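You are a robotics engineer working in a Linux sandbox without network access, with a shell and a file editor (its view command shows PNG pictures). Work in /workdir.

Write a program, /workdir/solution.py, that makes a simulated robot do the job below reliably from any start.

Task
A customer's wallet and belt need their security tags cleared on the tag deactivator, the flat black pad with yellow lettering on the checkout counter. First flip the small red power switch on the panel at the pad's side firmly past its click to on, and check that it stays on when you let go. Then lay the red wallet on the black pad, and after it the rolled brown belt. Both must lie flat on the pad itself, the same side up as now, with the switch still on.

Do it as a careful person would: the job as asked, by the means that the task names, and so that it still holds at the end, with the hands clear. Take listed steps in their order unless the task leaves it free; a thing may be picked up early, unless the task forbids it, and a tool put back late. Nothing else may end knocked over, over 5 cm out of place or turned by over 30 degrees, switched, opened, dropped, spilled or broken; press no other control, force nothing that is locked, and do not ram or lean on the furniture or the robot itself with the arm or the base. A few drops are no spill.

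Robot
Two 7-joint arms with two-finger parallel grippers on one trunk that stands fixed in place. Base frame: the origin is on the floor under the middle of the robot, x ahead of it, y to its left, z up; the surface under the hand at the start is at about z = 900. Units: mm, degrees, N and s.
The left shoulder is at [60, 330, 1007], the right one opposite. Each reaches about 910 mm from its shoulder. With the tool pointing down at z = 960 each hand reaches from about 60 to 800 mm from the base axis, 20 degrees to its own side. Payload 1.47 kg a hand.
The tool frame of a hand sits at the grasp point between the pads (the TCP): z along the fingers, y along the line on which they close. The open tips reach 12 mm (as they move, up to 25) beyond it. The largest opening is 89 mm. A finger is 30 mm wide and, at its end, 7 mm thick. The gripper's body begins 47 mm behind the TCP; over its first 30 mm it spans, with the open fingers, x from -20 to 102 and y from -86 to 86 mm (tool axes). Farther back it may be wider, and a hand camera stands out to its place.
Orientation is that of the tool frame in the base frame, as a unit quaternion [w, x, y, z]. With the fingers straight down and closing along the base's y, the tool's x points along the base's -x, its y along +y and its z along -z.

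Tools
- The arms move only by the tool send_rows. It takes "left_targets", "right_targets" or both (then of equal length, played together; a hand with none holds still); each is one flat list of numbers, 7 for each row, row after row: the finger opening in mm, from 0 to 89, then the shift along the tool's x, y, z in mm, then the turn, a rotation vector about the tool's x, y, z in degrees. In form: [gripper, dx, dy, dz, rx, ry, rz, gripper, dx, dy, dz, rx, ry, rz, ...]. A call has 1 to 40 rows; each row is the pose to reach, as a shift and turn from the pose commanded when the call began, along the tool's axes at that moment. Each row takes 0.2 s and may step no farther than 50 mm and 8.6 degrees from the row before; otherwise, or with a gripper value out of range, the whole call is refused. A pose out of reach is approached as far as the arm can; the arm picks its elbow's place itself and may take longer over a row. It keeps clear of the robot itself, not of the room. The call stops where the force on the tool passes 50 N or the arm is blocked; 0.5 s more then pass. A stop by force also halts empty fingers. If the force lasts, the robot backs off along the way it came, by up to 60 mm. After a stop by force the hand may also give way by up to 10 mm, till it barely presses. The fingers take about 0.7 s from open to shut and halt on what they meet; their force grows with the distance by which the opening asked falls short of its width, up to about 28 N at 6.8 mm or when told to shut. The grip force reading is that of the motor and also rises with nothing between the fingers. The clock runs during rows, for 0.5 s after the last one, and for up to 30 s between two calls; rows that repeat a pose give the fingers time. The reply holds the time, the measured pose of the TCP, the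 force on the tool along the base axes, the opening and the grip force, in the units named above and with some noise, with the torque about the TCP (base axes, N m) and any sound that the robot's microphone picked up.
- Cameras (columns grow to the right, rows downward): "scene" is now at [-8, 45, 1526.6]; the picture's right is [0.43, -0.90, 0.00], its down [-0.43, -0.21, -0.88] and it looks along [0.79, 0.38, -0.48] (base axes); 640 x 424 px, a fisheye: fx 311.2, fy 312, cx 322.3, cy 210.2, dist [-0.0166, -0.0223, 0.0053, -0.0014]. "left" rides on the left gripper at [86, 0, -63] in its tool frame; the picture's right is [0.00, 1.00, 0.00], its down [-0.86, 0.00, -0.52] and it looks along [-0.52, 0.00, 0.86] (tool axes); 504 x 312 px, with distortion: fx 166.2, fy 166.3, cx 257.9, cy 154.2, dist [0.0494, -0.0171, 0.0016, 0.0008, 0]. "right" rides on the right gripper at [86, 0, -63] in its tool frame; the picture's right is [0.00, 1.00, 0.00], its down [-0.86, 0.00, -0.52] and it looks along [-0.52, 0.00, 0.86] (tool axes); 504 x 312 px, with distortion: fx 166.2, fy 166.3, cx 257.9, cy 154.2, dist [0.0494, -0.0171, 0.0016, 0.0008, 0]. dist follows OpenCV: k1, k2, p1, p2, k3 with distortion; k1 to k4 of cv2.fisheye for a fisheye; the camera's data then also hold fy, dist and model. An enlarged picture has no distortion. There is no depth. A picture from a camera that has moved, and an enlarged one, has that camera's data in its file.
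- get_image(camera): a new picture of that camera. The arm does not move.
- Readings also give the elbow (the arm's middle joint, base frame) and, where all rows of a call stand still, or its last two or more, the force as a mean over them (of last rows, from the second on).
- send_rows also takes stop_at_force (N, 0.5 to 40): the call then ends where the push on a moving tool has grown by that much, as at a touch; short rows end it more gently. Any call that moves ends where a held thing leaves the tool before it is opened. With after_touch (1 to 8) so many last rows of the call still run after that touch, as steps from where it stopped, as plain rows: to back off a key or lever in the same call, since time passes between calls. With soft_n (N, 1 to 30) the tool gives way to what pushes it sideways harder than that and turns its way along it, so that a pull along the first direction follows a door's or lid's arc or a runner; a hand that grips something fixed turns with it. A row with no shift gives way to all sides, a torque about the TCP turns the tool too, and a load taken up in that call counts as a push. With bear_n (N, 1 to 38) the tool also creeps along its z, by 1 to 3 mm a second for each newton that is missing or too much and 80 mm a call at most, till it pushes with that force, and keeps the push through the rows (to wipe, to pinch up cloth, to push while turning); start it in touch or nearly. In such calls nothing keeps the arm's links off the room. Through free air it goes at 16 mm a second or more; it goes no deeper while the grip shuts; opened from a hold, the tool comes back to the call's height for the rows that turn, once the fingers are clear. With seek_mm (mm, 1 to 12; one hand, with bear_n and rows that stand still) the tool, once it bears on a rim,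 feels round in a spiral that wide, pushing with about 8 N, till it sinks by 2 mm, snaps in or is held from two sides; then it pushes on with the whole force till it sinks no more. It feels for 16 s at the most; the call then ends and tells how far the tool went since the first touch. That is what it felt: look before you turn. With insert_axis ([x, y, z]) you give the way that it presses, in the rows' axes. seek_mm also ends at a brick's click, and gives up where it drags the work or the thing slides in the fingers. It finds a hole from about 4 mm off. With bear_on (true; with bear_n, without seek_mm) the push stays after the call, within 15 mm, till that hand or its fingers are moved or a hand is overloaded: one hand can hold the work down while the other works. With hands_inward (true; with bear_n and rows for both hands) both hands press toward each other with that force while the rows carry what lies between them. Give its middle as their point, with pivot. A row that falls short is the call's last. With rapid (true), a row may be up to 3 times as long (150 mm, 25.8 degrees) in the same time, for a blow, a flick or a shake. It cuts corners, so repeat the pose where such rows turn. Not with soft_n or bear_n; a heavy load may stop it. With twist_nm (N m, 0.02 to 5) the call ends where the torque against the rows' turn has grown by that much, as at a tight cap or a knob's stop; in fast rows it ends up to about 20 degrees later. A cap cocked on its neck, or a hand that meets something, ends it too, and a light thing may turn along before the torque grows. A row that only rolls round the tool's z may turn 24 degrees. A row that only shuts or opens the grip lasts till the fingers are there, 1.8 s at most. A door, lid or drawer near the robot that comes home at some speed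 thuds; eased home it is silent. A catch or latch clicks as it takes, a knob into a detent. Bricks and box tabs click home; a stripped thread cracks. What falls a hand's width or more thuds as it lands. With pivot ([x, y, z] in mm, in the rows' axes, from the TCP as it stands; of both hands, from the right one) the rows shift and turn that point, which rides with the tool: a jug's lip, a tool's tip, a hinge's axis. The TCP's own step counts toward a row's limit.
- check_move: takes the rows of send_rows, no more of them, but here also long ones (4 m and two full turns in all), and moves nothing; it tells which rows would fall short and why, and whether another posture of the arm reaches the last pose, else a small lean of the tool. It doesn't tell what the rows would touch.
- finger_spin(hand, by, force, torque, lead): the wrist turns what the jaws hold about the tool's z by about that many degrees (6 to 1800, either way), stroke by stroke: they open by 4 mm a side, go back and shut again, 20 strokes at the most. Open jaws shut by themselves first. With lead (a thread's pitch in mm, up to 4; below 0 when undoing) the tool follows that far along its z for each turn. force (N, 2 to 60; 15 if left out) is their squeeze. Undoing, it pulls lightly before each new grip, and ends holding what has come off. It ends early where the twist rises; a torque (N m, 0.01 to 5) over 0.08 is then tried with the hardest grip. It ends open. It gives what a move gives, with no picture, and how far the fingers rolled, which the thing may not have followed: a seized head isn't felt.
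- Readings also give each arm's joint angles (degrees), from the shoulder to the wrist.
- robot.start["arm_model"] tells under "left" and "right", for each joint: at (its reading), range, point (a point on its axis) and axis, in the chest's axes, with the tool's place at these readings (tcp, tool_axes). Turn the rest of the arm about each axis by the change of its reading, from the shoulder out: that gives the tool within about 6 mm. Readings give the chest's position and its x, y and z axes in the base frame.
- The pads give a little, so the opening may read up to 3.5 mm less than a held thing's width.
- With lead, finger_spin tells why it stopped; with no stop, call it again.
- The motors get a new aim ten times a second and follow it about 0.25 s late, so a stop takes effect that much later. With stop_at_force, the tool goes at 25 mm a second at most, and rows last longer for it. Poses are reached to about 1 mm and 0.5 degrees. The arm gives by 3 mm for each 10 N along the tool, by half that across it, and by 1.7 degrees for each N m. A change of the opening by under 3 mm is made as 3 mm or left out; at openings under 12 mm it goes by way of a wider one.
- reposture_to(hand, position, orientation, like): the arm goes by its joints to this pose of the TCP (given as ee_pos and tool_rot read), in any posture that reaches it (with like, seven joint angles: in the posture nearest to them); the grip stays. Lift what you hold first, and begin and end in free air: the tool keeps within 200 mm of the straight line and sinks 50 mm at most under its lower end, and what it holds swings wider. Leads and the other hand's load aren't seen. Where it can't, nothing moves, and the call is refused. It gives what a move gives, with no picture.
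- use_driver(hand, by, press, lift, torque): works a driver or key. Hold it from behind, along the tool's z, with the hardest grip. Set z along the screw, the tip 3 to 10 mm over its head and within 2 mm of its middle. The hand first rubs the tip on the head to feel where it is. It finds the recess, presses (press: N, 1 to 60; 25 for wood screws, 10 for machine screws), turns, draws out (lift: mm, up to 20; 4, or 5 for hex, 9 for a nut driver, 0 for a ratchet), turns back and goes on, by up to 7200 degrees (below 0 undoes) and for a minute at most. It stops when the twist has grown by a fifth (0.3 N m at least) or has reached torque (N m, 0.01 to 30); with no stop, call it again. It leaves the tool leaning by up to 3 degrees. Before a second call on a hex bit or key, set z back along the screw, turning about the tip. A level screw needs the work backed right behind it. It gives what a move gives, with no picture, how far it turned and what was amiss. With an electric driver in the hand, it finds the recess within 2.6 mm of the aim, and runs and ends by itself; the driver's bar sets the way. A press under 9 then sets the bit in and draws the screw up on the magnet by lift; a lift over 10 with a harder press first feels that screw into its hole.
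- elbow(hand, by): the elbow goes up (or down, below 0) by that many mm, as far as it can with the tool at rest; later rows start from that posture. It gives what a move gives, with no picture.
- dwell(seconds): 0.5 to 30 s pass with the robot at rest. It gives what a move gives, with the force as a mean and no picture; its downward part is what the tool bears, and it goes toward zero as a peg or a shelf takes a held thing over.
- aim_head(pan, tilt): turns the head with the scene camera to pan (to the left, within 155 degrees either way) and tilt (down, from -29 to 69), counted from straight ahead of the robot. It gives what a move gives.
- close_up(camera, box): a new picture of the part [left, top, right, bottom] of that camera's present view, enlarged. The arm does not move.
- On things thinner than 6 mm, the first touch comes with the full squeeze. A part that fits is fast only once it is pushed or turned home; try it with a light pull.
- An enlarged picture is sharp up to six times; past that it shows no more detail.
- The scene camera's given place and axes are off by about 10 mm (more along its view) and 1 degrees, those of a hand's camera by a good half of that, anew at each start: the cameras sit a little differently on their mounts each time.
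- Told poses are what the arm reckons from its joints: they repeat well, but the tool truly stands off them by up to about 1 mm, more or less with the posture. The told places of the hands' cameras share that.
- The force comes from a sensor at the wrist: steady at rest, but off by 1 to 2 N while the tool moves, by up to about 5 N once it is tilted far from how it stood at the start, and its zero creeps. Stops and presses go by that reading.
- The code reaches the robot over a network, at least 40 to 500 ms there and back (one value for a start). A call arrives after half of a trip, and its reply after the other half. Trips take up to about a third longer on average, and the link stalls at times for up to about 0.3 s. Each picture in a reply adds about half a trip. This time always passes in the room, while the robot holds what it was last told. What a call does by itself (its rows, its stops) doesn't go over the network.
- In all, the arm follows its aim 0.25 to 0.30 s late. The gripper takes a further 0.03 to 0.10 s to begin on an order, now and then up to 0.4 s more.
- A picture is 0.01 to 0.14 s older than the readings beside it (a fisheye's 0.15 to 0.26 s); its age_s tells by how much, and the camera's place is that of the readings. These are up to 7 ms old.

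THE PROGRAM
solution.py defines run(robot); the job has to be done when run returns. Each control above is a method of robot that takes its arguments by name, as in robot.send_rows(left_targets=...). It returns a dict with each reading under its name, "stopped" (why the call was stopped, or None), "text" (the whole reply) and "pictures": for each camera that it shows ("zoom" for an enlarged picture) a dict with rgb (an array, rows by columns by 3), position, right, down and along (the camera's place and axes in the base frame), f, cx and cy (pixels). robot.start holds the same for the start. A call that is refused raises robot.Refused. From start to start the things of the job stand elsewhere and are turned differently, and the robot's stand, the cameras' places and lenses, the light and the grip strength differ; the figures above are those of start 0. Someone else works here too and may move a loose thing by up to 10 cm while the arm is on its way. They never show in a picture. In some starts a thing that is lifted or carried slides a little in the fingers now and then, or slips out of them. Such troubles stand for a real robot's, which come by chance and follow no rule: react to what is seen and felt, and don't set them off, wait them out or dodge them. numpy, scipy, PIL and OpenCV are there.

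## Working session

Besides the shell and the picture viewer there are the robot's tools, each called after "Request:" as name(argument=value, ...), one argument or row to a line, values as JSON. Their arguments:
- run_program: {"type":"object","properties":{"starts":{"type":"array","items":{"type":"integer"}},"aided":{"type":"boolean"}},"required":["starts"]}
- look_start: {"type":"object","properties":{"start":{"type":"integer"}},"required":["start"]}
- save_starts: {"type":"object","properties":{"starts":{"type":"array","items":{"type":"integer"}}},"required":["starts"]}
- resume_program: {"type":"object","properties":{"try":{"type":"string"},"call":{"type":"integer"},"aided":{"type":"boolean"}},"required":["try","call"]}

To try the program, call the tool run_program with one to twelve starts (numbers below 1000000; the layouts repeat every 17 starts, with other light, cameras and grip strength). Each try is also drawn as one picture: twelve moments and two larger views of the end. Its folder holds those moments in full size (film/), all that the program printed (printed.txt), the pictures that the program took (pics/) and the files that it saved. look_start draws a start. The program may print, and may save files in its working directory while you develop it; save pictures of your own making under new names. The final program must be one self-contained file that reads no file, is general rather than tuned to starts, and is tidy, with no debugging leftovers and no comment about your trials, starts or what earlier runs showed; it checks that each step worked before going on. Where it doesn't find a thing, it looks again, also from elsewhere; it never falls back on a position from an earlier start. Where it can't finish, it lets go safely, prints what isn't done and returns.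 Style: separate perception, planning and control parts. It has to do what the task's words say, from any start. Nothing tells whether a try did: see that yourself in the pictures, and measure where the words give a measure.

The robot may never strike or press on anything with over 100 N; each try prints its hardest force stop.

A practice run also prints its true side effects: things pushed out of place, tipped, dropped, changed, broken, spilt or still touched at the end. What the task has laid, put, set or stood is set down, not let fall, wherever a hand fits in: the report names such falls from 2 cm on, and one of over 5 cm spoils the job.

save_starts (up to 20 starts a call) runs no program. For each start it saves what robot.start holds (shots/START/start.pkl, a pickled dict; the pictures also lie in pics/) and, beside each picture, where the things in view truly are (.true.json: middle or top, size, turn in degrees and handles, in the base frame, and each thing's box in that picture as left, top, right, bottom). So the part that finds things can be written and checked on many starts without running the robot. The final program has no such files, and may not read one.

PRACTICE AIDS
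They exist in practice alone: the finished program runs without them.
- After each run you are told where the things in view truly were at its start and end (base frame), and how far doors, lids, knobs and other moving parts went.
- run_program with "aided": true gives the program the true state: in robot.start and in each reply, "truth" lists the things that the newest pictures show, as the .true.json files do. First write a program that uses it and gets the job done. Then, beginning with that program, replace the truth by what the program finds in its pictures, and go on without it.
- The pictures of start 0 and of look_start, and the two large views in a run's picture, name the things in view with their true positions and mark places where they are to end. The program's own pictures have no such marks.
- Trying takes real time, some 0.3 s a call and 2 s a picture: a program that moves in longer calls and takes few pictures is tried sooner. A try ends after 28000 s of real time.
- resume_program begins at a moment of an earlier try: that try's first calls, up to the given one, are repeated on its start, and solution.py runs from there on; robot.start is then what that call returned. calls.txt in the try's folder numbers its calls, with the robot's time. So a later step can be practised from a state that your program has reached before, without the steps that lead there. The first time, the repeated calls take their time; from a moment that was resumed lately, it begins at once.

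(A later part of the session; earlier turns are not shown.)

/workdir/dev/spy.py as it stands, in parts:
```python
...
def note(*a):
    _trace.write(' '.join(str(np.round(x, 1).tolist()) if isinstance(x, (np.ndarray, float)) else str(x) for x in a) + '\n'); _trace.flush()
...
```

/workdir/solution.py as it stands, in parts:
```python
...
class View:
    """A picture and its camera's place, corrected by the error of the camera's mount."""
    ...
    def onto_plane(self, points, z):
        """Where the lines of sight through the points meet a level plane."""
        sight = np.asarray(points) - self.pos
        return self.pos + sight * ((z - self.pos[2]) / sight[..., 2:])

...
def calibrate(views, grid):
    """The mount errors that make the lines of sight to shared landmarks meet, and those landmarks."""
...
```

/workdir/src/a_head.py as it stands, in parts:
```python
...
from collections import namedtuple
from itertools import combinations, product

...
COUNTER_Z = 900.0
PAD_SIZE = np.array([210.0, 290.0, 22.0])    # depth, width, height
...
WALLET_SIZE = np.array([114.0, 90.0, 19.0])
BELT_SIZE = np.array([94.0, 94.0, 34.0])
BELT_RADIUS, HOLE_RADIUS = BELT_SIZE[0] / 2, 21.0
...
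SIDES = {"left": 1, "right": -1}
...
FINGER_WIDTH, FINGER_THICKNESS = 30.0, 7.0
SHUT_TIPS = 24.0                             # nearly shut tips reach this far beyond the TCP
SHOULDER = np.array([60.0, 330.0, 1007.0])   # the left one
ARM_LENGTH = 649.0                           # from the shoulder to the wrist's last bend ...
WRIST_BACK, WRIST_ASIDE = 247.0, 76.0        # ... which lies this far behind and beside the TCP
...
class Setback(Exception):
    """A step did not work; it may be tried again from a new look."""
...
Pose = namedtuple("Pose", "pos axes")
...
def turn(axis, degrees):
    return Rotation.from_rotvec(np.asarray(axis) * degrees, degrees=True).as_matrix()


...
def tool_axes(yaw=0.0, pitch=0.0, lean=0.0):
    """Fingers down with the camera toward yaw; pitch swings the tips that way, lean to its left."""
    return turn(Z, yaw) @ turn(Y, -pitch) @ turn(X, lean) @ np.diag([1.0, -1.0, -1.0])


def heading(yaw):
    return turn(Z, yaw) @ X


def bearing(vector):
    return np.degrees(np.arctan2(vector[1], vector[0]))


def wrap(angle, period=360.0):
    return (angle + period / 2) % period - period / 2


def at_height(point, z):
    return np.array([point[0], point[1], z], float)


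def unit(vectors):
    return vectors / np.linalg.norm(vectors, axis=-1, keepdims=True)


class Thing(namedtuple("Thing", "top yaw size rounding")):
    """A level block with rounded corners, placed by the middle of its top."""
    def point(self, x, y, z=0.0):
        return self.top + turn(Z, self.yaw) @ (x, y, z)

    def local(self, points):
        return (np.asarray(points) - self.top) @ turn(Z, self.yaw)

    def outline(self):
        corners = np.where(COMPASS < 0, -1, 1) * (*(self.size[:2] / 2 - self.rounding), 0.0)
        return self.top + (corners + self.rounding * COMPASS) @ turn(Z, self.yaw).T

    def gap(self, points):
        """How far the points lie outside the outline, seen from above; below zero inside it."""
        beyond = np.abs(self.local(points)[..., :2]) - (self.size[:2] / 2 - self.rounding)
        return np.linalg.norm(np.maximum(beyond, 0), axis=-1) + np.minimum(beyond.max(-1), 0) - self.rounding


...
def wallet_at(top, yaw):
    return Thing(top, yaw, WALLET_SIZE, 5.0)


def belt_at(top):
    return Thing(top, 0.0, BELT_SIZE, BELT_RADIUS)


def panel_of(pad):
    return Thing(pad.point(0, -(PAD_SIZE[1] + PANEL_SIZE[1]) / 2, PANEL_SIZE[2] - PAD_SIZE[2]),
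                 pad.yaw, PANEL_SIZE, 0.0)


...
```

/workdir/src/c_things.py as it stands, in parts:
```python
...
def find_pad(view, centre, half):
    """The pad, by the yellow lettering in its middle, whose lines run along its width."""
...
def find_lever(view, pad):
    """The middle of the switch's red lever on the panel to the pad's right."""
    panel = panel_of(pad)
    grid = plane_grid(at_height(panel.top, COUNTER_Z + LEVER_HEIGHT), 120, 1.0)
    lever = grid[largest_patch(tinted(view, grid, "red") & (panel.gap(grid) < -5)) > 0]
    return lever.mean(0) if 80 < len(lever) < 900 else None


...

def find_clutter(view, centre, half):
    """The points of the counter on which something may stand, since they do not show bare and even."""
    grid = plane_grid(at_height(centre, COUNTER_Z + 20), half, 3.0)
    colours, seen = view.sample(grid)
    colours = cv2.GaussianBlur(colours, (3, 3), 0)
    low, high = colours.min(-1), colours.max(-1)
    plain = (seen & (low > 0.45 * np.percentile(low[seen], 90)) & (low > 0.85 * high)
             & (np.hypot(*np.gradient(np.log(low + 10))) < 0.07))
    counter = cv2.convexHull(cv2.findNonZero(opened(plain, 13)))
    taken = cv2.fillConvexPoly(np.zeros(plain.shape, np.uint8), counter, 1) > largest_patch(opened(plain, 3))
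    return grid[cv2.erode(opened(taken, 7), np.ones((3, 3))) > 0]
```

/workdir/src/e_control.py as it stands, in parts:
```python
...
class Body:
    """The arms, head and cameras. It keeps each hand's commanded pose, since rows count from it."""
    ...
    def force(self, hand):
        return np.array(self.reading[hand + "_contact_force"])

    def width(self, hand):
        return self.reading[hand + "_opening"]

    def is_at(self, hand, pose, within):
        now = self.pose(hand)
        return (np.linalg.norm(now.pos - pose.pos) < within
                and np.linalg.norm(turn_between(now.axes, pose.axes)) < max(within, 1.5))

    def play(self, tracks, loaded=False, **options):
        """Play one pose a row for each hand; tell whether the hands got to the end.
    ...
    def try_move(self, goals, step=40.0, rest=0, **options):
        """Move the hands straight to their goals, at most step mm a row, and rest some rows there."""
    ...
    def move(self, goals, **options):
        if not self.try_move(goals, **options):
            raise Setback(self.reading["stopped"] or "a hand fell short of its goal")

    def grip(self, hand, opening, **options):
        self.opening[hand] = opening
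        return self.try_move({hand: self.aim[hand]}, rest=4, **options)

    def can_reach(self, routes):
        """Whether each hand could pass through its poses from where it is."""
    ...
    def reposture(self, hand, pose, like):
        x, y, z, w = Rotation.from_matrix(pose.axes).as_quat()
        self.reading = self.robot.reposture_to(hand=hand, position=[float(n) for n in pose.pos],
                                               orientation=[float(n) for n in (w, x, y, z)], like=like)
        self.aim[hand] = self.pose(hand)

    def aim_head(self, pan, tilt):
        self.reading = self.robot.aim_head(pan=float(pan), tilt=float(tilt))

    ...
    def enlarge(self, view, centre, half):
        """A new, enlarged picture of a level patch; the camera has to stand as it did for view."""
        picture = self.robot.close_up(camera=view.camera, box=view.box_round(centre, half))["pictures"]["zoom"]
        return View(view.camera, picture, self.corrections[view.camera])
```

```bash
cd /workdir && cat > src/d_plan.py <<'E'
# ----------------------------------------------------------------------------------------
# Planning
# ----------------------------------------------------------------------------------------

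PINCH_LEAN, PINCH_PITCH = 16.0, 25.0   # the hands lean apart and back, for room and for reach
PINCH_DEPTH = 15.0                     # the tips' lowest corners stand this far under the wallet's top
PINCH_GAP = 9.0                        # the tips come down this far beside the wallet
BELT_OPENING = 54.0                    # puts the inner finger in the middle of the belt's hole
BELT_DEPTH = 21.0
CARRY_Z = COUNTER_Z + 45.0             # carried things pass over all that lies on the counter
EDGE_MARGIN = 15.0                     # things are laid this far within the pad's edge
ROOMY = 18.0                           # more room than this is not sought

Scene = namedtuple("Scene", "pad lever wallet belt clutter")


class Pinch(namedtuple("Pinch", "top yaw width")):
    """Both shut hands facing yaw, with their tips a width apart to either side of a wallet's top."""

    def poses(self):
        poses = {}
        for hand, side in SIDES.items():
            axes = tool_axes(self.yaw, PINCH_PITCH, -side * PINCH_LEAN)
            inner_edge = axes @ (0, side * FINGER_THICKNESS, SHUT_TIPS)
            lowest_corner = axes @ (-FINGER_WIDTH / 2, -side * FINGER_THICKNESS, SHUT_TIPS)
            place = self.top + side * self.width / 2 * heading(self.yaw + 90) - inner_edge
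            poses[hand] = Pose(at_height(place, self.top[2] - PINCH_DEPTH - lowest_corner[2]), axes)
        return poses

    def changed(self, up=0.0, gap=0.0):
        return Pinch(self.top + up * Z, self.yaw, self.width + 2 * gap)

    def tracks_to(self, goal, step):
        """Each hand's poses on the way to another pinch, at most step mm or half as many degrees apart."""
        count = int(max(np.linalg.norm(goal.top - self.top), abs(goal.width - self.width) / 2,
                        2 * abs(goal.yaw - self.yaw), step * abs(goal.yaw - self.yaw) / 8) / step) + 1
        stages = [Pinch(*(old + share * (new - old) for old, new in zip(self, goal))).poses()
                  for share in np.linspace(0, 1, count + 1)[1:]]
        return {hand: [stage[hand] for stage in stages] for hand in SIDES}


class WallGrip(namedtuple("WallGrip", "top yaw pitch")):
    """The left hand facing yaw, astride the left wall of a belt with that top."""

    def poses(self):
        inner_face = np.sqrt(HOLE_RADIUS ** 2 - (FINGER_WIDTH / 2) ** 2)   # where a flat finger meets the hole
        middle = self.top - BELT_DEPTH / 2 * Z + (inner_face + BELT_RADIUS) / 2 * heading(self.yaw + 90)
        axes = tool_axes(self.yaw, self.pitch)
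        return {"left": Pose(middle - (SHUT_TIPS - BELT_DEPTH / 2) * axes[:, 2], axes)}

    def changed(self, up):
        return self._replace(top=self.top + up * Z)


class Room:
    """What the hands have to keep clear of while they handle one of the goods."""

    def __init__(self, scene, handled):
        pad, panel = scene.pad, panel_of(scene.pad)
        lever = Thing(scene.lever + 15 * Z, pad.yaw, np.array([22.0, 12.0, 30.0]), 0.0)
        scanner = Thing(panel.point(60, -145, 90), pad.yaw, np.array([210.0, 210.0, 135.0]), 0.0)
        goods = [thing for thing in (scene.wallet, scene.belt) if thing is not None]
        self.blocks = [pad, panel, lever, scanner] + [thing for thing in goods if thing is not handled]
        smeared = [thing.gap(scene.clutter) < thing.size[2] + 5 for thing in (pad, panel, *goods)]
        self.clutter = cKDTree(scene.clutter[~np.any(smeared, 0), :2])

    def clearance(self, hold, opening):
        """The hands' least distance from all that rises above the surface on which they work."""
        points = np.vstack([hand_points(pose, opening) for pose in hold.poses().values()])
        beside = np.array([self.clutter.query(points[:, :2])[0]] + [block.gap(points) for block in self.blocks])
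        above = points[:, 2] - np.array([[COUNTER_Z + BELT_SIZE[2]]] + [block.top[2:] for block in self.blocks])
        distances = np.where(above > 0, np.hypot(np.maximum(beside, 0), 1.5 * above), beside)
        return np.min(distances[above.min(1) < 2.0])


def hand_points(pose, opening):
    """Points all over the outside of a gripper."""
    half = opening / 2
    profile = np.array([(15, half + 7, 24), (15, half + 13, 14), (15, half + 19, -20),
                        (8, half + 51, -38), (22, 50, -47), (37, 50, -150)])
    edge = np.linspace(profile[:-1], profile[1:], 5).reshape(-1, 3)
    points = [edge * (x, y, 1) for x, y in product((-1, 0, 1), (-1, 1))]
    camera_and_box = [*product((75, 110), (-16, 16), (-60,)), *product((-56,), (-18, 18), (-83,))]
    return pose.pos + np.vstack([*points, camera_and_box]) @ pose.axes.T


def spare_reach(hold):
    """How much farther the arms could stretch in this hold."""
    wrists = np.array([(pose.pos - SHOULDER * (1, SIDES[hand], 1)) @ pose.axes - WRIST_BACK * Z
                       for hand, pose in hold.poses().items()])
    return ARM_LENGTH - np.max(np.hypot(np.hypot(wrists[:, 0], wrists[:, 1]) - WRIST_ASIDE, wrists[:, 2]))


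def switch_poses(pad, lever, along, up=0.0):
    """The shut right hand, the front of its tips so far along the lever's way from the lever's middle."""
    axes = tool_axes(pad.yaw, 22.0)
    return {"right": Pose(lever + along * heading(pad.yaw) + up * Z - axes @ (FINGER_WIDTH / 2, 0, SHUT_TIPS), axes)}


def pad_margin(pad, thing):
    """How far within the pad's edge the whole thing lies."""
    return -np.max(pad.gap(thing.outline()))


def apart(wallet, belt):
    return wallet.gap(belt.top) - BELT_RADIUS


def laid_on(pad, thing, y):
    """The thing laid near the pad's front edge, where the arms still reach, y left of its middle."""
    depth = -np.min((thing.outline() - thing.top) @ heading(pad.yaw))
    return thing._replace(top=pad.point(depth + EDGE_MARGIN - PAD_SIZE[0] / 2, y, thing.size[2]))


def belt_place(pad, wallet):
    """The place left of the wallet that has most room to it and to the pad's edge."""
    places = [laid_on(pad, belt_at(pad.top), y) for y in range(90, 50, -2)]
    return max(places, key=lambda belt: min(apart(wallet, belt), -pad.gap(belt.point(0, BELT_RADIUS)), ROOMY + 4))


def carry_route(pad, start, end, height):
    """The holds from lifting a thing of that height to setting it down; it enters the pad from the front."""
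    x, y, _ = pad.local(end.top)
    before = end._replace(top=pad.point(max(-PAD_SIZE[0] / 2 - 65, min(pad.local(start.top)[0], x)), y))
    high = max(CARRY_Z + height, start.top[2] + 20)
    return [hold.changed(up=high - hold.top[2]) for hold in (start, before, end)] + [end]


def wallet_routes(scene, wallet):
    """Routes that pinch the wallet across or lengthwise and lay it on the pad's right part, the best first."""
    room, pad, ahead = Room(scene, scene.wallet), scene.pad, bearing(wallet.top)
    rated = []
    for quarter in (0, 1):
        start = Pinch(wallet.top, ahead + wrap(wallet.yaw + 90 * quarter - ahead, 180.0), WALLET_SIZE[1 - quarter])
        yaw = pad.yaw - 10.0                                     # draws the right hand back from the lever
        end = Pinch(laid_on(pad, wallet_at(pad.top, yaw - 90 * quarter), -45.0).top, yaw, start.width)
        merit = min(room.clearance(start.changed(gap=PINCH_GAP), 0.0), ROOMY) - 0.3 * max(abs(start.yaw - ahead) - 35, 0)
        rated.append((merit - 2 * quarter, [start] + carry_route(pad, start, end, WALLET_SIZE[2])))
    return [route for _, route in sorted(rated, key=lambda entry: -entry[0])]


def belt_routes(scene, belt):
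    """Routes that take the belt by its wall, as upright as the reach allows, the best first."""
    room, place = Room(scene, scene.belt), belt_place(scene.pad, scene.wallet)
    rated = []
    for swing, pitch in product(range(-60, 61, 20), range(0, 25, 2)):
        start = WallGrip(belt.top, bearing(belt.top - SHOULDER) + swing, pitch)
        end = WallGrip(place.top, bearing(place.top - SHOULDER), pitch)
        route = [start] + carry_route(scene.pad, start, end, BELT_SIZE[2])
        if min(map(spare_reach, route)) > 5:
            rated.append((min(room.clearance(start, BELT_OPENING), ROOMY) - 0.05 * abs(swing - 10) - pitch, route))
    return [route for _, route in sorted(rated, key=lambda entry: -entry[0])]


E
cat > src/f_job.py <<'E'
# ----------------------------------------------------------------------------------------
# The job
# ----------------------------------------------------------------------------------------

PARK = {hand: Pose(np.array([300.0, side * 350.0, 1220.0]), tool_axes()) for hand, side in SIDES.items()}
PARK_JOINTS = [0.0, -40.0, 0.0, 110.0, 0.0, 108.0, 0.0]
# Where the left hand looks over the counter from (place, yaw, pitch); the right one mirrors it.
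LOOKOUTS = [((400, 190, 1100), -25, 28), ((430, 200, 1090), -85, 10),
            ((600, 130, 1060), -10, 35), ((520, 170, 1080), 45, 5)]
HEAD_PANS = (5.0, 30.0, -20.0)
WORKPLACE, WORKPLACE_HALF = np.array([590.0, 0.0, COUNTER_Z]), 350.0
SQUEEZE = 11.0          # each hand aims this far into the wallet; the arms' give makes it about 10 N
MAX_ATTEMPTS = 12


class Job:
    def __init__(self, robot):
        self.body = Body(robot)
        self.pad = None
        self.lever_off = None
        self.undone = ["switch the deactivator on", "lay the wallet on the pad", "lay the belt on the pad"]

    def work(self):
        """Look, do the first step that is not done, and look again, until all of them are."""
        for attempt in range(MAX_ATTEMPTS + 1):
            try:
                self.park()
                if self.pad is None:
                    self.get_bearings(attempt)
                scene = self.look()
                steps = self.open_steps(scene)
                self.undone = list(steps)
                if not steps or attempt == MAX_ATTEMPTS:
                    return
                steps[self.undone[0]](scene)
            except (Setback, self.body.robot.Refused) as setback:
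                print(f"Setback: {setback}")

    def open_steps(self, scene):
        pad, wallet, belt = scene.pad, scene.wallet, scene.belt
        switched = (scene.lever - self.lever_off) @ heading(pad.yaw) > 8
        belt_laid = belt is not None and pad_margin(pad, belt) > 2 and (wallet is None or apart(wallet, belt) > -2)
        wallet_laid = (wallet is not None and pad_margin(pad, wallet) > 2
                       and (belt_laid or apart(wallet, belt_place(pad, wallet)) > 6))
        steps = {"switch the deactivator on": (switched, self.switch_on),
                 "lay the wallet on the pad": (wallet_laid, self.lay_wallet),
                 "lay the belt on the pad": (belt_laid, self.lay_belt)}
        return {name: step for name, (done, step) in steps.items() if not done}

    # -- Looking --

    def park(self):
        """Take the hands up and out of the scene camera's way."""
        body = self.body
        low = {hand: aim._replace(pos=at_height(aim.pos, COUNTER_Z + 170)) for hand, aim in body.aim.items()
               if aim.pos[2] < COUNTER_Z + 150}
        if low:
            body.try_move(low, step=25.0)
        if self.pad is None or not body.try_move(PARK):
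            for hand in SIDES:
                body.reposture(hand, PARK[hand], PARK_JOINTS)

    def overviews(self):
        for pan in HEAD_PANS:
            self.body.aim_head(pan, 45.0)
            yield self.body.enlarge(self.body.look("scene"), turn(Z, pan) @ WORKPLACE, WORKPLACE_HALF)

    def lookout_views(self, shift=np.zeros(3)):
        for place, yaw, pitch in LOOKOUTS:
            self.body.try_move({hand: Pose((place + shift) * (1, side, 1), tool_axes(side * yaw, pitch))
                                for hand, side in SIDES.items()}, rest=2)
            yield from map(self.body.look, SIDES)

    def get_bearings(self, attempt):
        """Find the pad and calibrate the three cameras on it; a later attempt looks from other places."""
        for overview in self.overviews():
            pad = find_pad(overview, WORKPLACE, 500.0)
            if pad is not None:
                break
        else:
            raise Setback("the pad is not to be seen")
        views = [overview, *self.lookout_views(attempt % 3 * np.array([20.0, -10.0, 5.0]))]
        self.body.corrections = calibrate(views, pad)
        self.pad = find_pad(View("scene", overview.picture, self.body.corrections["scene"]), pad.top, 200.0)
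        if self.pad is None:
            raise Setback("the pad is not to be seen")
        self.park()

    def look(self):
        """Where the lever and the goods are; what one view does not show is sought in further ones."""
        lever = wallet = belt = clutter = None
        for view in chain(self.overviews(), self.lookout_views()):
            clutter = find_clutter(view, WORKPLACE, 450.0) if clutter is None else clutter
            lever = find_lever(view, self.pad) if lever is None else lever
            wallet = wallet or find_lying(find_wallet, WALLET_SIZE, view, self.pad, WORKPLACE, WORKPLACE_HALF)
            belt = belt or find_lying(find_belt, BELT_SIZE, view, self.pad, WORKPLACE, WORKPLACE_HALF)
            if lever is not None and wallet and belt:
                break
        if view.camera != "scene":
            self.park()
        if lever is None:
            raise Setback("the switch is not to be seen")
        if self.lever_off is None:
            self.lever_off = lever
        return Scene(self.pad, lever, wallet, belt, clutter)

    def first_in_reach(self, routes):
        for route in routes[:8]:
            stages = [hold.poses() for hold in (route[0].changed(up=45.0), *route)]
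            if self.body.can_reach({hand: [stage[hand] for stage in stages] for hand in stages[0]}):
                return route
        raise Setback("no way to take it is in reach")

    # -- The switch --

    def switch_on(self, scene):
        body, pad = self.body, scene.pad
        body.opening["right"] = 0.0
        body.move(switch_poses(pad, scene.lever, -28.0, up=45.0), rest=2)
        lever = find_lever(body.look("right"), pad)
        if lever is None or np.linalg.norm(lever - scene.lever) > 20:
            raise Setback("the hand's camera does not show the switch")
        body.move(switch_poses(pad, lever, -16.0), step=8.0, stop_at_force=8.0)
        at_rest = body.force("right")
        body.sounds.clear()
        for along in np.arange(5.0, 26.0, 1.5):
            arrived = body.try_move(switch_poses(pad, lever, along), step=1.0, loaded=True, stop_at_force=38.0)
            push = (at_rest - body.force("right")) @ heading(pad.yaw)
            if "click" in " ".join(body.sounds) or push > 38 or not arrived:
                break
        if push < 10:
            body.try_move(switch_poses(pad, lever, along + 12.0), step=0.7, loaded=True, stop_at_force=6.0)
        body.try_move(switch_poses(pad, lever, -16.0), step=6.0)

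    # -- The wallet --

    def lay_wallet(self, scene):
        if scene.wallet is None:
            raise Setback("the wallet is not to be seen")
        route = self.hover_over_wallet(scene)
        body, start = self.body, route[0]
        beside, held = start.changed(gap=PINCH_GAP), [pinch.changed(gap=-SQUEEZE) for pinch in route]
        body.move(beside.changed(up=20.0).poses(), step=10.0)
        body.move(beside.poses(), step=3.0, stop_at_force=5.0)
        body.move(beside.poses(), rest=2)
        at_rest = body.squeeze()
        last = beside
        for pinch, step in zip(held, (3.0, 8.0, 18.0, 15.0, 4.0)):
            arrived = body.play(last.tracks_to(pinch, step), loaded=True)
            last = pinch
            note('squeeze', body.squeeze() - at_rest)
            if not arrived or body.squeeze() - at_rest < 3.5:
                body.try_move({hand: aim._replace(pos=aim.pos + 18 * SIDES[hand] * heading(last.yaw + 90)) for hand, aim in body.aim.items()}, step=4.0)
                raise Setback("the hands do not hold the wallet")
        body.play(last.tracks_to(route[-1].changed(gap=5.0), 3.0))

    def hover_over_wallet(self, scene):
        """Bring both hands over the wallet, following it if it has been moved, and give the route."""
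        body, wallet, hover = self.body, scene.wallet, None
        body.opening.update(left=0.0, right=0.0)
        route = self.first_in_reach(wallet_routes(scene, wallet))
        hover = route[0].changed(up=130.0, gap=60.0)
        body.move(hover.poses())
        for _ in range(4):
            last, hover = hover, route[0].changed(up=45.0, gap=PINCH_GAP + 6)
            if not body.play(last.tracks_to(hover, 25.0)):
                raise Setback("the hands did not get over the wallet")
            sightings = [find_lying(find_wallet, WALLET_SIZE, body.look(hand), scene.pad, wallet.top, 110.0)
                         for hand in SIDES]
            note('wallet seen', *[(s.top.round(1).tolist(), round(s.yaw, 1)) if s else None for s in sightings])
            expected, wallet = wallet, mean_wallet([seen for seen in sightings if seen])
            if wallet is None:
                raise Setback("the hands' cameras do not show the wallet")
            route = self.first_in_reach(wallet_routes(scene, wallet))
            if np.linalg.norm(wallet.top - expected.top) < 12 and abs(route[0].yaw - hover.yaw) < 10:
                return route
        raise Setback("the wallet does not stay in one place")

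    # -- The belt --

    def lay_belt(self, scene):
        if scene.belt is None:
            raise Setback("the belt is not to be seen")
        body = self.body
        start, *way, end = self.hover_over_belt(scene)
        body.move(start.changed(up=BELT_DEPTH + 8).poses(), step=10.0)
        body.move(start.poses(), step=3.0, stop_at_force=5.0)
        body.grip("left", 0.0, loaded=True)
        for hold, step in zip(way, (8.0, 20.0, 15.0)):
            if not 24 < body.width("left") < 42 or not body.try_move(hold.poses(), step=step):
                body.grip("left", BELT_OPENING)
                raise Setback("the hand does not hold the belt")
        body.try_move(end.changed(up=-4.0).poses(), step=2.0, stop_at_force=4.0)
        body.grip("left", BELT_OPENING)

    def hover_over_belt(self, scene):
        """Bring the left hand over the belt, following it if it has been moved, and give the route."""
        body, belt = self.body, scene.belt
        body.opening["left"] = BELT_OPENING
        route = self.first_in_reach(belt_routes(scene, belt))
        body.move(route[0].changed(up=130.0).poses())
        for _ in range(4):
            body.move(route[0].changed(up=50.0).poses(), step=25.0, rest=2)
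            expected, belt = belt, find_lying(find_belt, BELT_SIZE, body.look("left"), scene.pad, belt.top, 110.0)
            if belt is None:
                raise Setback("the hand's camera does not show the belt")
            note('belt seen', belt.top, route[0].yaw, route[0].pitch)
            route = self.first_in_reach(belt_routes(scene, belt))
            if np.linalg.norm(belt.top - expected.top) < 10:
                return route
        raise Setback("the belt does not stay in one place")


def run(robot):
    job = Job(robot)
    job.work()
    print("Not done: " + "; ".join(job.undone) if job.undone else "Done: the switch is on, wallet and belt lie on the pad.")
E
python - <<'E'
s=open('/workdir/src/c_things.py').read()
s=s.replace('''def find_clutter(''','''def find_lying(finder, size, view, pad, centre, half):
    """Find a thing that lies on the counter or, seen a little nearer, on the pad."""
    thing = finder(view, at_height(centre, COUNTER_Z + size[2]), half)
    if thing is not None:
        raised = view.onto_plane(thing.top, pad.top[2] + size[2])
        if pad.gap(raised) < 0:
            return finder(view, raised, 20.0)
    return thing


def mean_wallet(sightings):
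    if not sightings:
        return None
    yaws = np.array([wallet.yaw for wallet in sightings])
    return wallet_at(np.mean([wallet.top for wallet in sightings], 0), yaws[0] + np.mean(wrap(yaws - yaws[0], 180.0)))


def find_clutter(''')
open('/workdir/src/c_things.py','w').write(s)
s=open('/workdir/src/a_head.py').read()
s=s.replace('import combinations, product','import chain, combinations, product')
open('/workdir/src/a_head.py','w').write(s)
s=open('/workdir/src/e_control.py').read()
s=s.replace('''    def is_at(''','''    def squeeze(self):
        """The force with which something pushes the two hands apart."""
        way = unit(self.pose("left").pos - self.pose("right").pos)
        return (self.force("left") - self.force("right")) @ way / 2

    def is_at(''')
open('/workdir/src/e_control.py','w').write(s)
E
cat > dev/build.sh <<'E'
cd /workdir && cat src/*.py dev/spy.py > solution.py && python -m py_compile solution.py
E
sh dev/build.sh
```

```text
(no output)
```

Request:
run_program(
  starts=[17],
  aided=true,
)

```text
start 17: the program ran to its end; ended at 163 s after 87 calls; force stops 1, the hardest at 50 N; side effects: none; picture: runs/016_start17/film.png
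truly, at the start (base frame, mm): tagged wallet middle [494.0, 107.0, 909.0], turned 52.0 degrees; tag deactivator pad top [760.0, 80.0, 922.0], turned -90.0 degrees; tagged belt middle [461.0, -39.0, 917.0], turned 164.0 degrees
truly, at the end (base frame, mm): tag deactivator power switch middle [716.0, -95.0, 964.0], turned to 25.0 degrees (shut -25.0, open 25.0); tagged wallet middle [736.0, 35.0, 931.0], turned -9.0 degrees; tag deactivator pad top [760.0, 80.0, 922.0], turned -90.0 degrees; tagged belt middle [717.0, 155.0, 939.0], turned -168.0 degrees; priced polish tin middle [550.0, 245.0, 912.0], turned -90.0 degrees
truly, parts that move: cash register clear key slides from 0 (shut) to 5 (open) mm: -0 at the start, -0 to -0 on the way, -0 at the end; tag deactivator power switch turns from -25 (shut) to 25 (open) degrees: -25 at the start, -25 to 25 on the way, 25 at the end
Setback: the hands do not hold the wallet
Done: the switch is on, wallet and belt lie on the pad.
```

```bash
cd /workdir && tail -n +20 runs/016_start17/trace.txt | cut -c1-260
```

```text
20 get_image scene wallet[494.0, 107.0, 909.0]y52.0t0 belt[461.0, -39.0, 917.0]y164.0t0
21 close_up scene wallet[494.0, 107.0, 909.0]y52.0t0 belt[461.0, -39.0, 917.0]y164.0t0
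22 send_rows t 39.4 r[652.1, -98.5, 1030.5] F[-0.1, 0.6, 0.0] o0.0/22.2  
23 get_image right wallet[494.0, 107.0, 909.0]y52.0t0 belt[461.0, -39.0, 917.0]y164.0t0
24 send_rows t 42.6 r[661.8, -94.2, 984.9] F[-0.1, 0.9, -0.1] o0.0/22.6  
25 send_rows t 47.6 r[682.3, -93.9, 985.6] F[-2.9, 1.1, 0.9] o0.0/22.3  
26 send_rows t 49.0 r[684.7, -94.0, 985.1] F[-0.3, 0.1, -0.1] o0.0/22.1 {'heard': 'click'} 
27 send_rows t 53.1 r[691.4, -93.4, 985.5] F[-0.7, 0.1, 0.2] o0.0/22.5  stopped in row 16 (right hand): the force on the tool changed by as much as was asked; the
28 send_rows t 55.0 r[662.1, -94.5, 983.6] F[-0.1, 0.2, -0.3] o0.0/22.6  
29 send_rows t 56.7 r[662.6, -94.7, 1070.5] F[0.2, 0.5, -0.8] o0.0/22.5  
30 send_rows t 60.7 l[299.7, 350.3, 1220.6] F[0.3, -0.4, 0.3] o88.7/0.0 r[301.9, -349.1, 1221.7] F[-0.3, 0.5, 0.1] o0.0/22.5  
31 aim_head t 62.1  
32 get_image scene wallet[494.0, 107.0, 909.0]y52.0t0 belt[461.0, -39.0, 917.0]y164.0t0
33 close_up scene wallet[494.0, 107.0, 909.0]y52.0t0 belt[461.0, -39.0, 917.0]y164.0t0
34 check_move every row is in reach
35 send_rows t 68.0 l[391.4, 173.5, 1063.7] F[-0.4, 0.2, -0.5] o0.0/22.6 r[573.4, 22.6, 1061.9] F[-0.1, 0.3, -0.6] o0.0/23.0  
36 send_rows t 69.7 l[426.7, 145.4, 978.1] F[-0.2, 0.0, -0.5] o0.0/22.9 r[540.0, 53.2, 978.1] F[-0.7, 0.6, -0.4] o0.0/22.5  
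37 get_image left wallet[494.0, 107.0, 909.0]y52.0t0 belt[461.0, -39.0, 917.0]y164.0t0
38 get_image right wallet[494.0, 107.0, 909.0]y52.0t0 belt[461.0, -39.0, 917.0]y164.0t0
wallet seen ([489.8, 107.5, 919.0], np.float64(50.9)) ([495.7, 102.7, 919.0], np.float64(52.3))
39 check_move every row is in reach
40 send_rows t 72.6 l[435.0, 140.3, 953.1] F[-0.4, 0.0, -0.3] o0.0/23.2 r[540.7, 56.7, 953.3] F[-0.3, 0.3, -0.6] o0.0/22.0  
41 send_rows t 74.9 l[435.0, 140.8, 933.8] F[-0.1, 0.0, -0.5] o0.0/22.9 r[539.7, 56.7, 932.8] F[-0.5, 0.6, -0.4] o0.0/22.7  
42 send_rows t 76.3 l[434.1, 139.7, 932.8] F[0.0, -0.2, -0.4] o0.0/22.7 r[539.9, 56.7, 933.2] F[-0.5, 0.4, -0.3] o0.0/22.1  
43 send_rows t 79.1 l[446.7, 129.9, 932.5] F[-5.5, 2.1, 3.8] o1.2/2.7 r[532.0, 61.7, 934.1] F[3.0, -2.0, -0.4] o0.0/22.2  stopped in row 7 (left hand): the force on the tool passed its limit at 50 N (the readings
squeeze 5.0
44 send_rows t 80.9 l[433.8, 141.0, 932.0] F[-0.5, 0.0, -0.6] o0.0/0.1 r[544.3, 52.8, 934.3] F[-0.4, 0.3, -0.3] o0.0/22.3  
45 send_rows t 83.2 l[433.3, 140.9, 1069.4] F[-0.8, -0.3, -0.5] o0.0/0.1 r[544.7, 52.1, 1069.7] F[-0.6, 0.3, -0.3] o0.0/22.2  
46 send_rows t 87.4 l[300.5, 350.2, 1220.0] F[-0.6, -0.1, 0.1] o0.0/0.1 r[302.6, -350.3, 1218.4] F[-0.4, 0.6, -0.4] o0.0/22.1  
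47 aim_head t 88.7  
48 get_image scene wallet[496.0, 105.0, 909.0]y51.0t0 belt[461.0, -39.0, 917.0]y164.0t0
49 close_up scene wallet[496.0, 105.0, 909.0]y51.0t0 belt[461.0, -39.0, 917.0]y164.0t0
50 check_move every row is in reach
51 send_rows t 94.6 l[393.2, 171.8, 1062.9] F[-0.3, 0.4, -0.6] o0.0/0.1 r[575.1, 21.0, 1064.5] F[-0.4, -0.1, -0.9] o0.0/22.7  
52 send_rows t 97.0 l[427.3, 143.0, 977.5] F[-0.5, 0.1, -0.8] o0.0/0.0 r[541.9, 50.8, 977.5] F[-0.5, 0.1, 0.0] o0.0/23.1  
53 get_image left wallet[496.0, 105.0, 909.0]y51.0t0 belt[461.0, -39.0, 917.0]y164.0t0
54 get_image right wallet[496.0, 105.0, 909.0]y51.0t0 belt[461.0, -39.0, 917.0]y164.0t0
wallet seen ([491.8, 105.7, 919.0], np.float64(50.5)) ([497.7, 101.1, 919.0], np.float64(52.3))
55 check_move every row is in reach
56 send_rows t 100.0 l[436.3, 138.0, 952.6] F[-1.0, 0.1, -0.4] o0.0/0.0 r[541.6, 54.7, 951.5] F[-0.6, 0.2, -0.5] o0.0/22.2  
57 send_rows t 102.3 l[436.1, 139.1, 932.5] F[-0.5, 0.0, -0.8] o0.0/0.1 r[541.6, 54.8, 933.5] F[-0.1, 0.5, -0.2] o0.0/22.3  
58 send_rows t 103.7 l[436.2, 139.0, 932.8] F[-0.6, -0.1, -0.8] o0.0/0.1 r[541.9, 54.6, 933.5] F[-0.1, 0.5, -0.3] o0.0/22.5  
59 send_rows t 106.0 l[450.0, 128.4, 932.6] F[-6.8, 5.0, 0.8] o1.2/2.3 r[532.8, 60.8, 934.1] F[7.1, -5.4, -0.7] o0.0/22.2  
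squeeze 8.7
60 send_rows t 108.0 l[449.3, 128.9, 975.1] F[-7.4, 5.6, -0.9] o1.2/1.9 r[532.3, 61.2, 978.7] F[6.5, -5.4, -0.8] o0.0/22.3  
squeeze 8.8
61 send_rows t 110.5 l[592.6, 87.6, 977.5] F[1.2, 6.6, -0.2] o1.2/2.8 r[576.7, -17.8, 976.8] F[-1.4, -6.5, -0.7] o0.0/22.2  
squeeze 6.7
62 send_rows t 113.3 l[735.6, 90.2, 977.1] F[0.7, 6.2, -0.5] o0.9/1.9 r[719.5, -15.9, 977.5] F[-1.3, -5.6, -0.5] o0.0/22.2  
squeeze 6.0
63 send_rows t 115.4 l[735.9, 90.2, 954.8] F[0.7, 6.7, 0.7] o0.9/2.5 r[720.1, -15.9, 955.7] F[-1.4, -6.4, -0.2] o0.0/22.1  
squeeze 6.6
64 send_rows t 117.4 l[735.6, 98.7, 953.4] F[-0.3, -0.1, 0.0] o0.0/0.1 r[716.3, -25.5, 956.0] F[-0.1, 0.9, -0.2] o0.0/22.6  
65 send_rows t 119.3 l[735.6, 98.8, 1069.5] F[0.3, 0.2, -0.9] o0.0/0.1 r[715.9, -25.6, 1069.2] F[0.0, 0.6, -0.9] o0.0/22.5  
66 send_rows t 123.8 l[301.2, 348.5, 1221.1] F[-0.5, -0.2, -0.3] o0.0/0.0 r[299.2, -349.1, 1219.7] F[-0.6, 0.1, 0.0] o0.0/22.7  
67 aim_head t 125.1  
68 get_image scene wallet[736.0, 35.0, 931.0]y-9.0t0 belt[461.0, -39.0, 917.0]y164.0t0
69 close_up scene wallet[736.0, 35.0, 931.0]y-9.0t0 belt[461.0, -39.0, 917.0]y164.0t0
70 check_move every row is in reach
71 send_rows t 130.6 l[477.3, -15.9, 1068.2] F[0.1, -0.2, -0.2] o53.6/0.0  
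72 send_rows t 133.5 l[478.4, -18.3, 985.9] F[-0.4, -0.2, 0.2] o53.6/0.1  
73 get_image left wallet[736.0, 35.0, 931.0]y-9.0t0 belt[461.0, -39.0, 917.0]y164.0t0
belt seen [462.1, -39.5, 934.0] -43.0 0
74 check_move every row is in reach
75 send_rows t 136.0 l[483.1, -17.3, 965.9] F[-0.3, 0.0, -0.2] o53.6/0.0  
76 send_rows t 138.8 l[483.1, -16.9, 937.0] F[-0.7, 0.0, 0.3] o53.6/0.0  
77 send_rows t 141.1 l[482.8, -17.0, 937.4] F[-1.0, 0.0, 0.3] o34.9/26.9  
78 send_rows t 143.2 l[482.6, -17.1, 981.8] F[-0.3, -0.3, -1.9] o34.9/27.0  
79 send_rows t 146.4 l[596.9, 182.8, 981.5] F[-0.3, -0.7, -1.2] o34.9/26.4  
80 send_rows t 149.1 l[724.1, 185.0, 980.8] F[-0.4, 0.2, -1.5] o34.9/26.9  
81 send_rows t 152.8 l[725.0, 186.6, 959.4] F[-0.2, -0.7, 0.0] o34.9/26.4  stopped in row 13 (left hand): the force on the tool changed by as much as was asked; the 
82 send_rows t 155.0 l[725.0, 186.6, 959.4] F[-0.2, -0.6, 0.0] o54.4/0.1  
83 send_rows t 156.2 l[724.0, 185.5, 1000.5] F[-0.6, 0.1, -0.1] o54.4/0.0 {'left hand out of reach, approached as far as the arm can': 'row 2 (row 2: the arm is stretched; short by 5.0 mm and 0.0 degrees)'} 
84 send_rows t 160.7 l[301.1, 349.7, 1221.0] F[0.3, -0.5, -0.1] o54.4/0.1 r[299.9, -349.6, 1220.0] F[0.3, 0.3, -0.3] o0.0/22.6  
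85 aim_head t 162.1  
86 get_image scene wallet[736.0, 35.0, 931.0]y-9.0t0 belt[717.0, 155.0, 939.0]y-168.0t0
87 close_up scene wallet[736.0, 35.0, 931.0]y-9.0t0 belt[717.0, 155.0, 939.0]y-168.0t0
```

View /workdir/runs/016_start17/film.png

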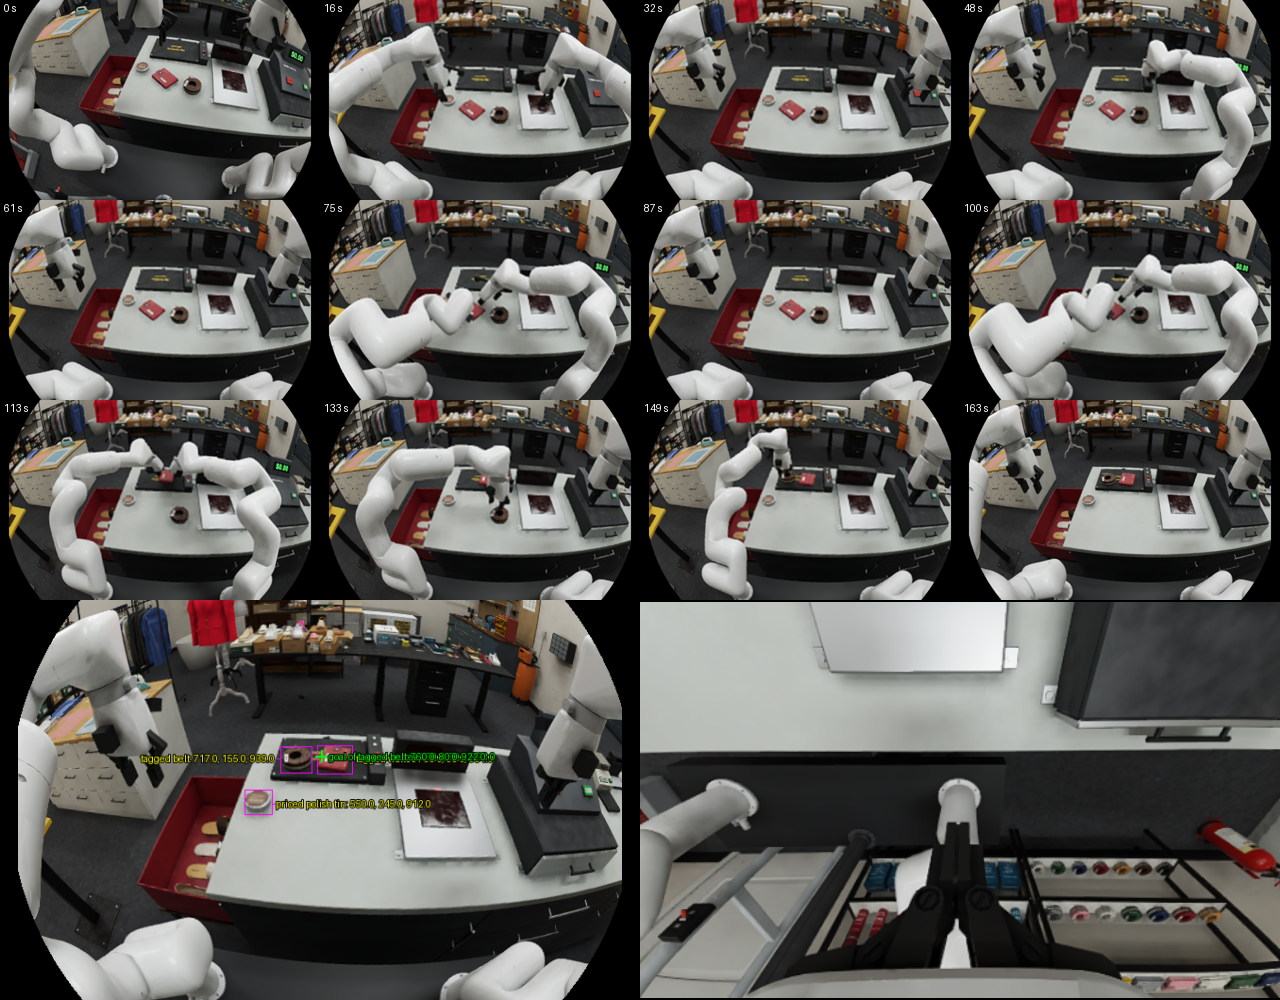

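```bash
cd /workdir && grep -n "^4[0-4]" runs/016_start17/calls.txt | cut -c1-200; cat > dev/e12.py <<'E'
def run(robot):
    b=Body(robot); b.opening.update(left=0.,right=0.)
    for h in SIDES:
        p=b.aim[h]
        for k in range(1,9):
            q=p._replace(pos=p.pos-k*Z)
            b.try_move({h:q},rest=2,loaded=True)
            m=b.pose(h); low=hand_points(m,0)[:,2].min()
            note(h,k,low,b.force(h))
            if b.force(h)[2]>3: break
        b.try_move({h:p},step=3)
E
cat src/*.py dev/e12.py dev/spy.py > solution.py
```

```text
40:40 72.6 s send_rows
41:41 74.9 s send_rows
42:42 76.3 s send_rows
43:43 79.1 s send_rows
44:44 80.9 s send_rows
```

Request:
resume_program(
  try="016_start17",
  call=42,
  aided=true,
)

```text
start 17: the program ran to its end; ended at 98 s after 15 calls; force stops 0; side effects: none; picture: runs/017_start17/film.png
truly, at the start (base frame, mm): tagged wallet middle [494.0, 107.0, 909.0], turned 52.0 degrees; tag deactivator pad top [760.0, 80.0, 922.0], turned -90.0 degrees; tagged belt middle [461.0, -39.0, 917.0], turned 164.0 degrees
truly, at the end (base frame, mm): tagged wallet middle [494.0, 107.0, 909.0], turned 52.0 degrees; tag deactivator pad top [760.0, 80.0, 922.0], turned -90.0 degrees; tagged belt middle [461.0, -39.0, 917.0], turned 164.0 degrees; priced polish tin middle [550.0, 245.0, 912.0], turned -90.0 degrees
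truly, parts that move: cash register clear key slides from 0 (shut) to 5 (open) mm: -0 at the start, -0 to -0 on the way, -0 at the end
```

```bash
cd /workdir && grep -v send_rows runs/017_start17/trace.txt | cut -c1-200
```

```text
left 1 902.7 [-0.7, -0.1, -0.4]
left 2 901.6 [-0.6, -0.3, -0.7]
left 3 900.7 [-0.3, 0.0, -0.5]
left 4 899.7 [-0.2, 0.1, -0.7]
left 5 899.3 [-0.1, -0.2, 0.6]
left 6 899.3 [-0.5, 0.4, 1.9]
left 7 899.3 [-1.4, 1.0, 3.9]
right 1 903.0 [-0.6, 0.7, -0.8]
right 2 902.2 [-0.5, 0.7, -0.4]
right 3 901.1 [-0.5, 0.5, -0.5]
right 4 900.1 [-0.3, 0.2, -0.6]
right 5 899.7 [-0.6, -0.4, 1.5]
right 6 899.7 [-1.2, -0.4, 3.2]
```

```bash
cd /workdir && cat > dev/e13.py <<'E'
def run(robot):
    global PINCH_LEAN,PINCH_PITCH,PINCH_DEPTH
    b=Body(robot); b.opening.update(left=0.,right=0.)
    rng=np.random.default_rng(1)
    for PINCH_PITCH,PINCH_LEAN,PINCH_DEPTH in ((25,16,15),(25,16,12.5),(20,16,13.5),(15,22,15)):
        res=[]
        for k in range(10):
            if k%5==0:
                t=[t for t in robot.get_image(camera='right')['truth'] if 'wallet' in t['name']][0]
            p=Pinch(np.array([*t['centre'][:2],919.])+np.append(rng.normal(0,1.5,2),0),t['yaw']+rng.normal(0,1.5),90.)
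            b.try_move(p.changed(gap=9).poses(),step=6,rest=1)
            ok=b.play(p.changed(gap=9).tracks_to(p.changed(gap=-12),3.0),loaded=True)
            res.append(('' if ok else 'STOP')+f"{b.squeeze():.0f}/{b.force('left')[2]:.1f}/{b.force('right')[2]:.1f}")
            if not ok: note('TXT',b.reading['stopped'])
            b.try_move(p.changed(gap=9).poses(),step=6)
        note('RES',PINCH_PITCH,PINCH_LEAN,PINCH_DEPTH,*res)
E
cat src/*.py dev/e13.py dev/spy.py > solution.py
```

```text
(no output)
```

Request:
resume_program(
  try="016_start17",
  call=42,
  aided=true,
)

```text
start 17: the program ran to its end; ended at 303 s after 128 calls; force stops 8, the hardest at 50 N; side effects: none; picture: runs/018_start17/film.png
truly, at the start (base frame, mm): tagged wallet middle [494.0, 107.0, 909.0], turned 52.0 degrees; tag deactivator pad top [760.0, 80.0, 922.0], turned -90.0 degrees; tagged belt middle [461.0, -39.0, 917.0], turned 164.0 degrees
truly, at the end (base frame, mm): tagged wallet middle [493.0, 94.0, 909.0], turned 56.0 degrees; tag deactivator pad top [760.0, 80.0, 922.0], turned -90.0 degrees; tagged belt middle [461.0, -39.0, 917.0], turned 164.0 degrees; priced polish tin middle [550.0, 245.0, 912.0], turned -90.0 degrees
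```

```bash
cd /workdir && grep -E "RES|TXT" runs/018_start17/trace.txt | cut -c1-400
```

```text
TXT stopped in row 8 (left hand): the force on the tool passed its limit at 50 N (the readings are from after the stop); the commanded pose is now the measured one
TXT stopped in row 8 (left hand): the force on the tool passed its limit at 50 N (the readings are from after the stop); the commanded pose is now the measured one
TXT stopped in row 8 (left hand): the force on the tool passed its limit at 50 N (the readings are from after the stop); the commanded pose is now the measured one
RES 25 16 15 12/6.6/-0.3 STOP3/-0.8/-0.7 11/3.0/-0.8 10/2.8/-1.1 10/-0.4/-0.7 STOP3/-0.5/-0.4 9/-0.4/0.3 STOP3/1.9/-0.6 10/1.5/-0.6 10/1.3/-0.3
RES 25 16 12.5 11/3.5/-0.8 10/2.0/-0.4 11/2.2/-0.6 10/1.7/-0.8 10/2.2/-0.7 10/1.7/-0.8 10/1.9/-0.6 11/2.3/-0.4 11/2.6/-0.8 10/3.5/-0.9
RES 20 16 13.5 11/1.8/-1.0 11/2.3/-0.7 8/0.4/-0.4 10/0.5/-0.9 10/1.1/-0.7 10/1.9/-1.0 11/2.6/-0.3 11/2.7/-1.0 11/2.0/-0.7 11/2.0/-0.2
TXT stopped in row 8 (left hand): the force on the tool passed its limit at 50 N (the readings are from after the stop); the commanded pose is now the measured one
TXT stopped in row 8 (left hand): the force on the tool passed its limit at 50 N (the readings are from after the stop); the commanded pose is now the measured one
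TXT stopped in row 8 (left hand): the force on the tool passed its limit at 50 N (the readings are from after the stop); the commanded pose is now the measured one
TXT stopped in row 8 (left hand): the force on the tool passed its limit at 50 N (the readings are from after the stop); the commanded pose is now the measured one
RES 15 22 15 STOP3/-0.5/-0.5 11/3.1/-1.2 STOP2/-0.7/-0.9 STOP6/9.0/-1.4 STOP2/-0.9/-0.5 10/3.4/-1.3 10/3.9/-0.9 12/3.2/-0.2 11/3.4/-1.1 11/2.5/-0.3
```

```bash
cd /workdir && sed -n '2,13p;36,44p' runs/018_start17/trace.txt | cut -c1-150
```

```text
2 send_rows t 78.2 l[435.8, 141.9, 932.6] F[-0.7, -0.2, -0.5] o0.0/23.0 r[542.4, 59.7, 933.1] F[-0.8, 0.5, -0.4] o0.0/22.4  
3 send_rows t 80.7 l[449.9, 132.0, 932.5] F[-13.7, 6.9, 6.6] o0.0/22.7 r[533.3, 65.6, 934.8] F[8.3, -5.8, -0.3] o0.0/22.5  
4 send_rows t 82.3 l[436.1, 142.0, 932.9] F[-0.8, 0.0, -0.9] o0.0/22.3 r[542.3, 60.0, 932.8] F[-0.6, 0.4, -0.3] o0.0/22.5  
5 send_rows t 83.5 l[432.9, 141.4, 932.9] F[-0.5, -0.1, -0.8] o0.0/22.4 r[540.4, 60.2, 933.0] F[-0.4, 0.2, -0.2] o0.0/22.3  
6 send_rows t 86.5 l[446.9, 132.8, 932.5] F[-2.2, 1.5, -0.8] o0.3/0.7 r[532.6, 65.2, 933.7] F[2.3, -1.5, -0.7] o0.0/22.3  stopped in row 8 (left hand)
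TXT stopped in row 8 (left hand): the force on the tool passed its limit at 50 N (the readings are from after the stop); the commanded pose is now the
7 send_rows t 88.1 l[433.4, 141.8, 933.0] F[-0.3, -0.2, -0.7] o0.0/0.0 r[538.0, 61.9, 933.3] F[-0.6, 0.8, -0.4] o0.0/22.6  
8 send_rows t 89.3 l[434.6, 141.0, 932.8] F[-0.7, -0.5, -0.5] o0.0/0.2 r[542.0, 58.9, 932.9] F[-0.5, 0.2, -0.1] o0.0/22.4  
9 send_rows t 91.8 l[448.9, 131.0, 932.5] F[-9.4, 6.5, 3.0] o1.2/2.5 r[532.3, 65.3, 934.4] F[8.2, -5.5, -0.8] o0.0/21.8  
10 send_rows t 93.4 l[434.3, 140.7, 932.8] F[-0.4, -0.3, -0.9] o0.0/0.0 r[541.0, 59.7, 932.5] F[-0.4, 0.1, -0.6] o0.0/22.3  
11 send_rows t 94.7 l[435.7, 140.6, 933.0] F[-0.6, 0.1, -0.5] o0.0/0.0 r[542.2, 59.0, 932.8] F[-0.6, 0.5, -0.7] o0.0/22.0  
12 send_rows t 97.1 l[450.7, 130.3, 932.8] F[-8.6, 6.1, 2.8] o1.5/4.0 r[533.4, 64.6, 933.6] F[8.3, -6.1, -1.1] o0.0/22.0  
RES 25 16 15 12/6.6/-0.3 STOP3/-0.8/-0.7 11/3.0/-0.8 10/2.8/-1.1 10/-0.4/-0.7 STOP3/-0.5/-0.4 9/-0.4/0.3 STOP3/1.9/-0.6 10/1.5/-0.6 10/1.3/-0.3
33 get_image right wallet[493.0, 103.0, 909.0]y51.0t0 belt[461.0, -39.0, 917.0]y164.0t0
34 send_rows t 136.9 l[438.8, 137.4, 935.3] F[-1.1, -0.2, -0.4] o0.0/22.4 r[543.1, 50.9, 935.0] F[-0.4, 0.3, -0.6] o0.0/22.7  
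35 send_rows t 139.4 l[452.4, 127.1, 934.9] F[-8.8, 7.0, 3.5] o0.0/23.0 r[533.4, 57.9, 937.1] F[8.1, -7.1, -0.8] o0.0/22.4  
36 send_rows t 141.0 l[438.2, 136.9, 934.9] F[-0.7, 0.0, -0.5] o0.0/22.9 r[541.7, 52.2, 935.7] F[-0.2, 0.1, -0.4] o0.0/22.1  
37 send_rows t 142.3 l[437.5, 138.4, 934.9] F[-0.3, -0.5, -0.5] o0.0/22.7 r[543.2, 56.3, 935.9] F[-0.3, 0.2, -0.4] o0.0/22.1  
38 send_rows t 144.7 l[451.3, 128.9, 934.5] F[-9.2, 5.5, 2.0] o0.0/22.7 r[534.3, 61.2, 936.8] F[8.3, -5.5, -0.4] o0.0/22.3  
39 send_rows t 146.4 l[437.2, 138.6, 935.1] F[-0.4, 0.2, -0.6] o0.0/23.0 r[544.0, 55.5, 935.6] F[-0.1, 0.0, -0.3] o0.0/23.1  
40 send_rows t 147.8 l[434.5, 136.1, 935.1] F[-0.5, -0.5, -0.6] o0.0/23.1 r[539.0, 51.3, 935.6] F[-0.2, 0.4, -0.4] o0.0/22.1  
```

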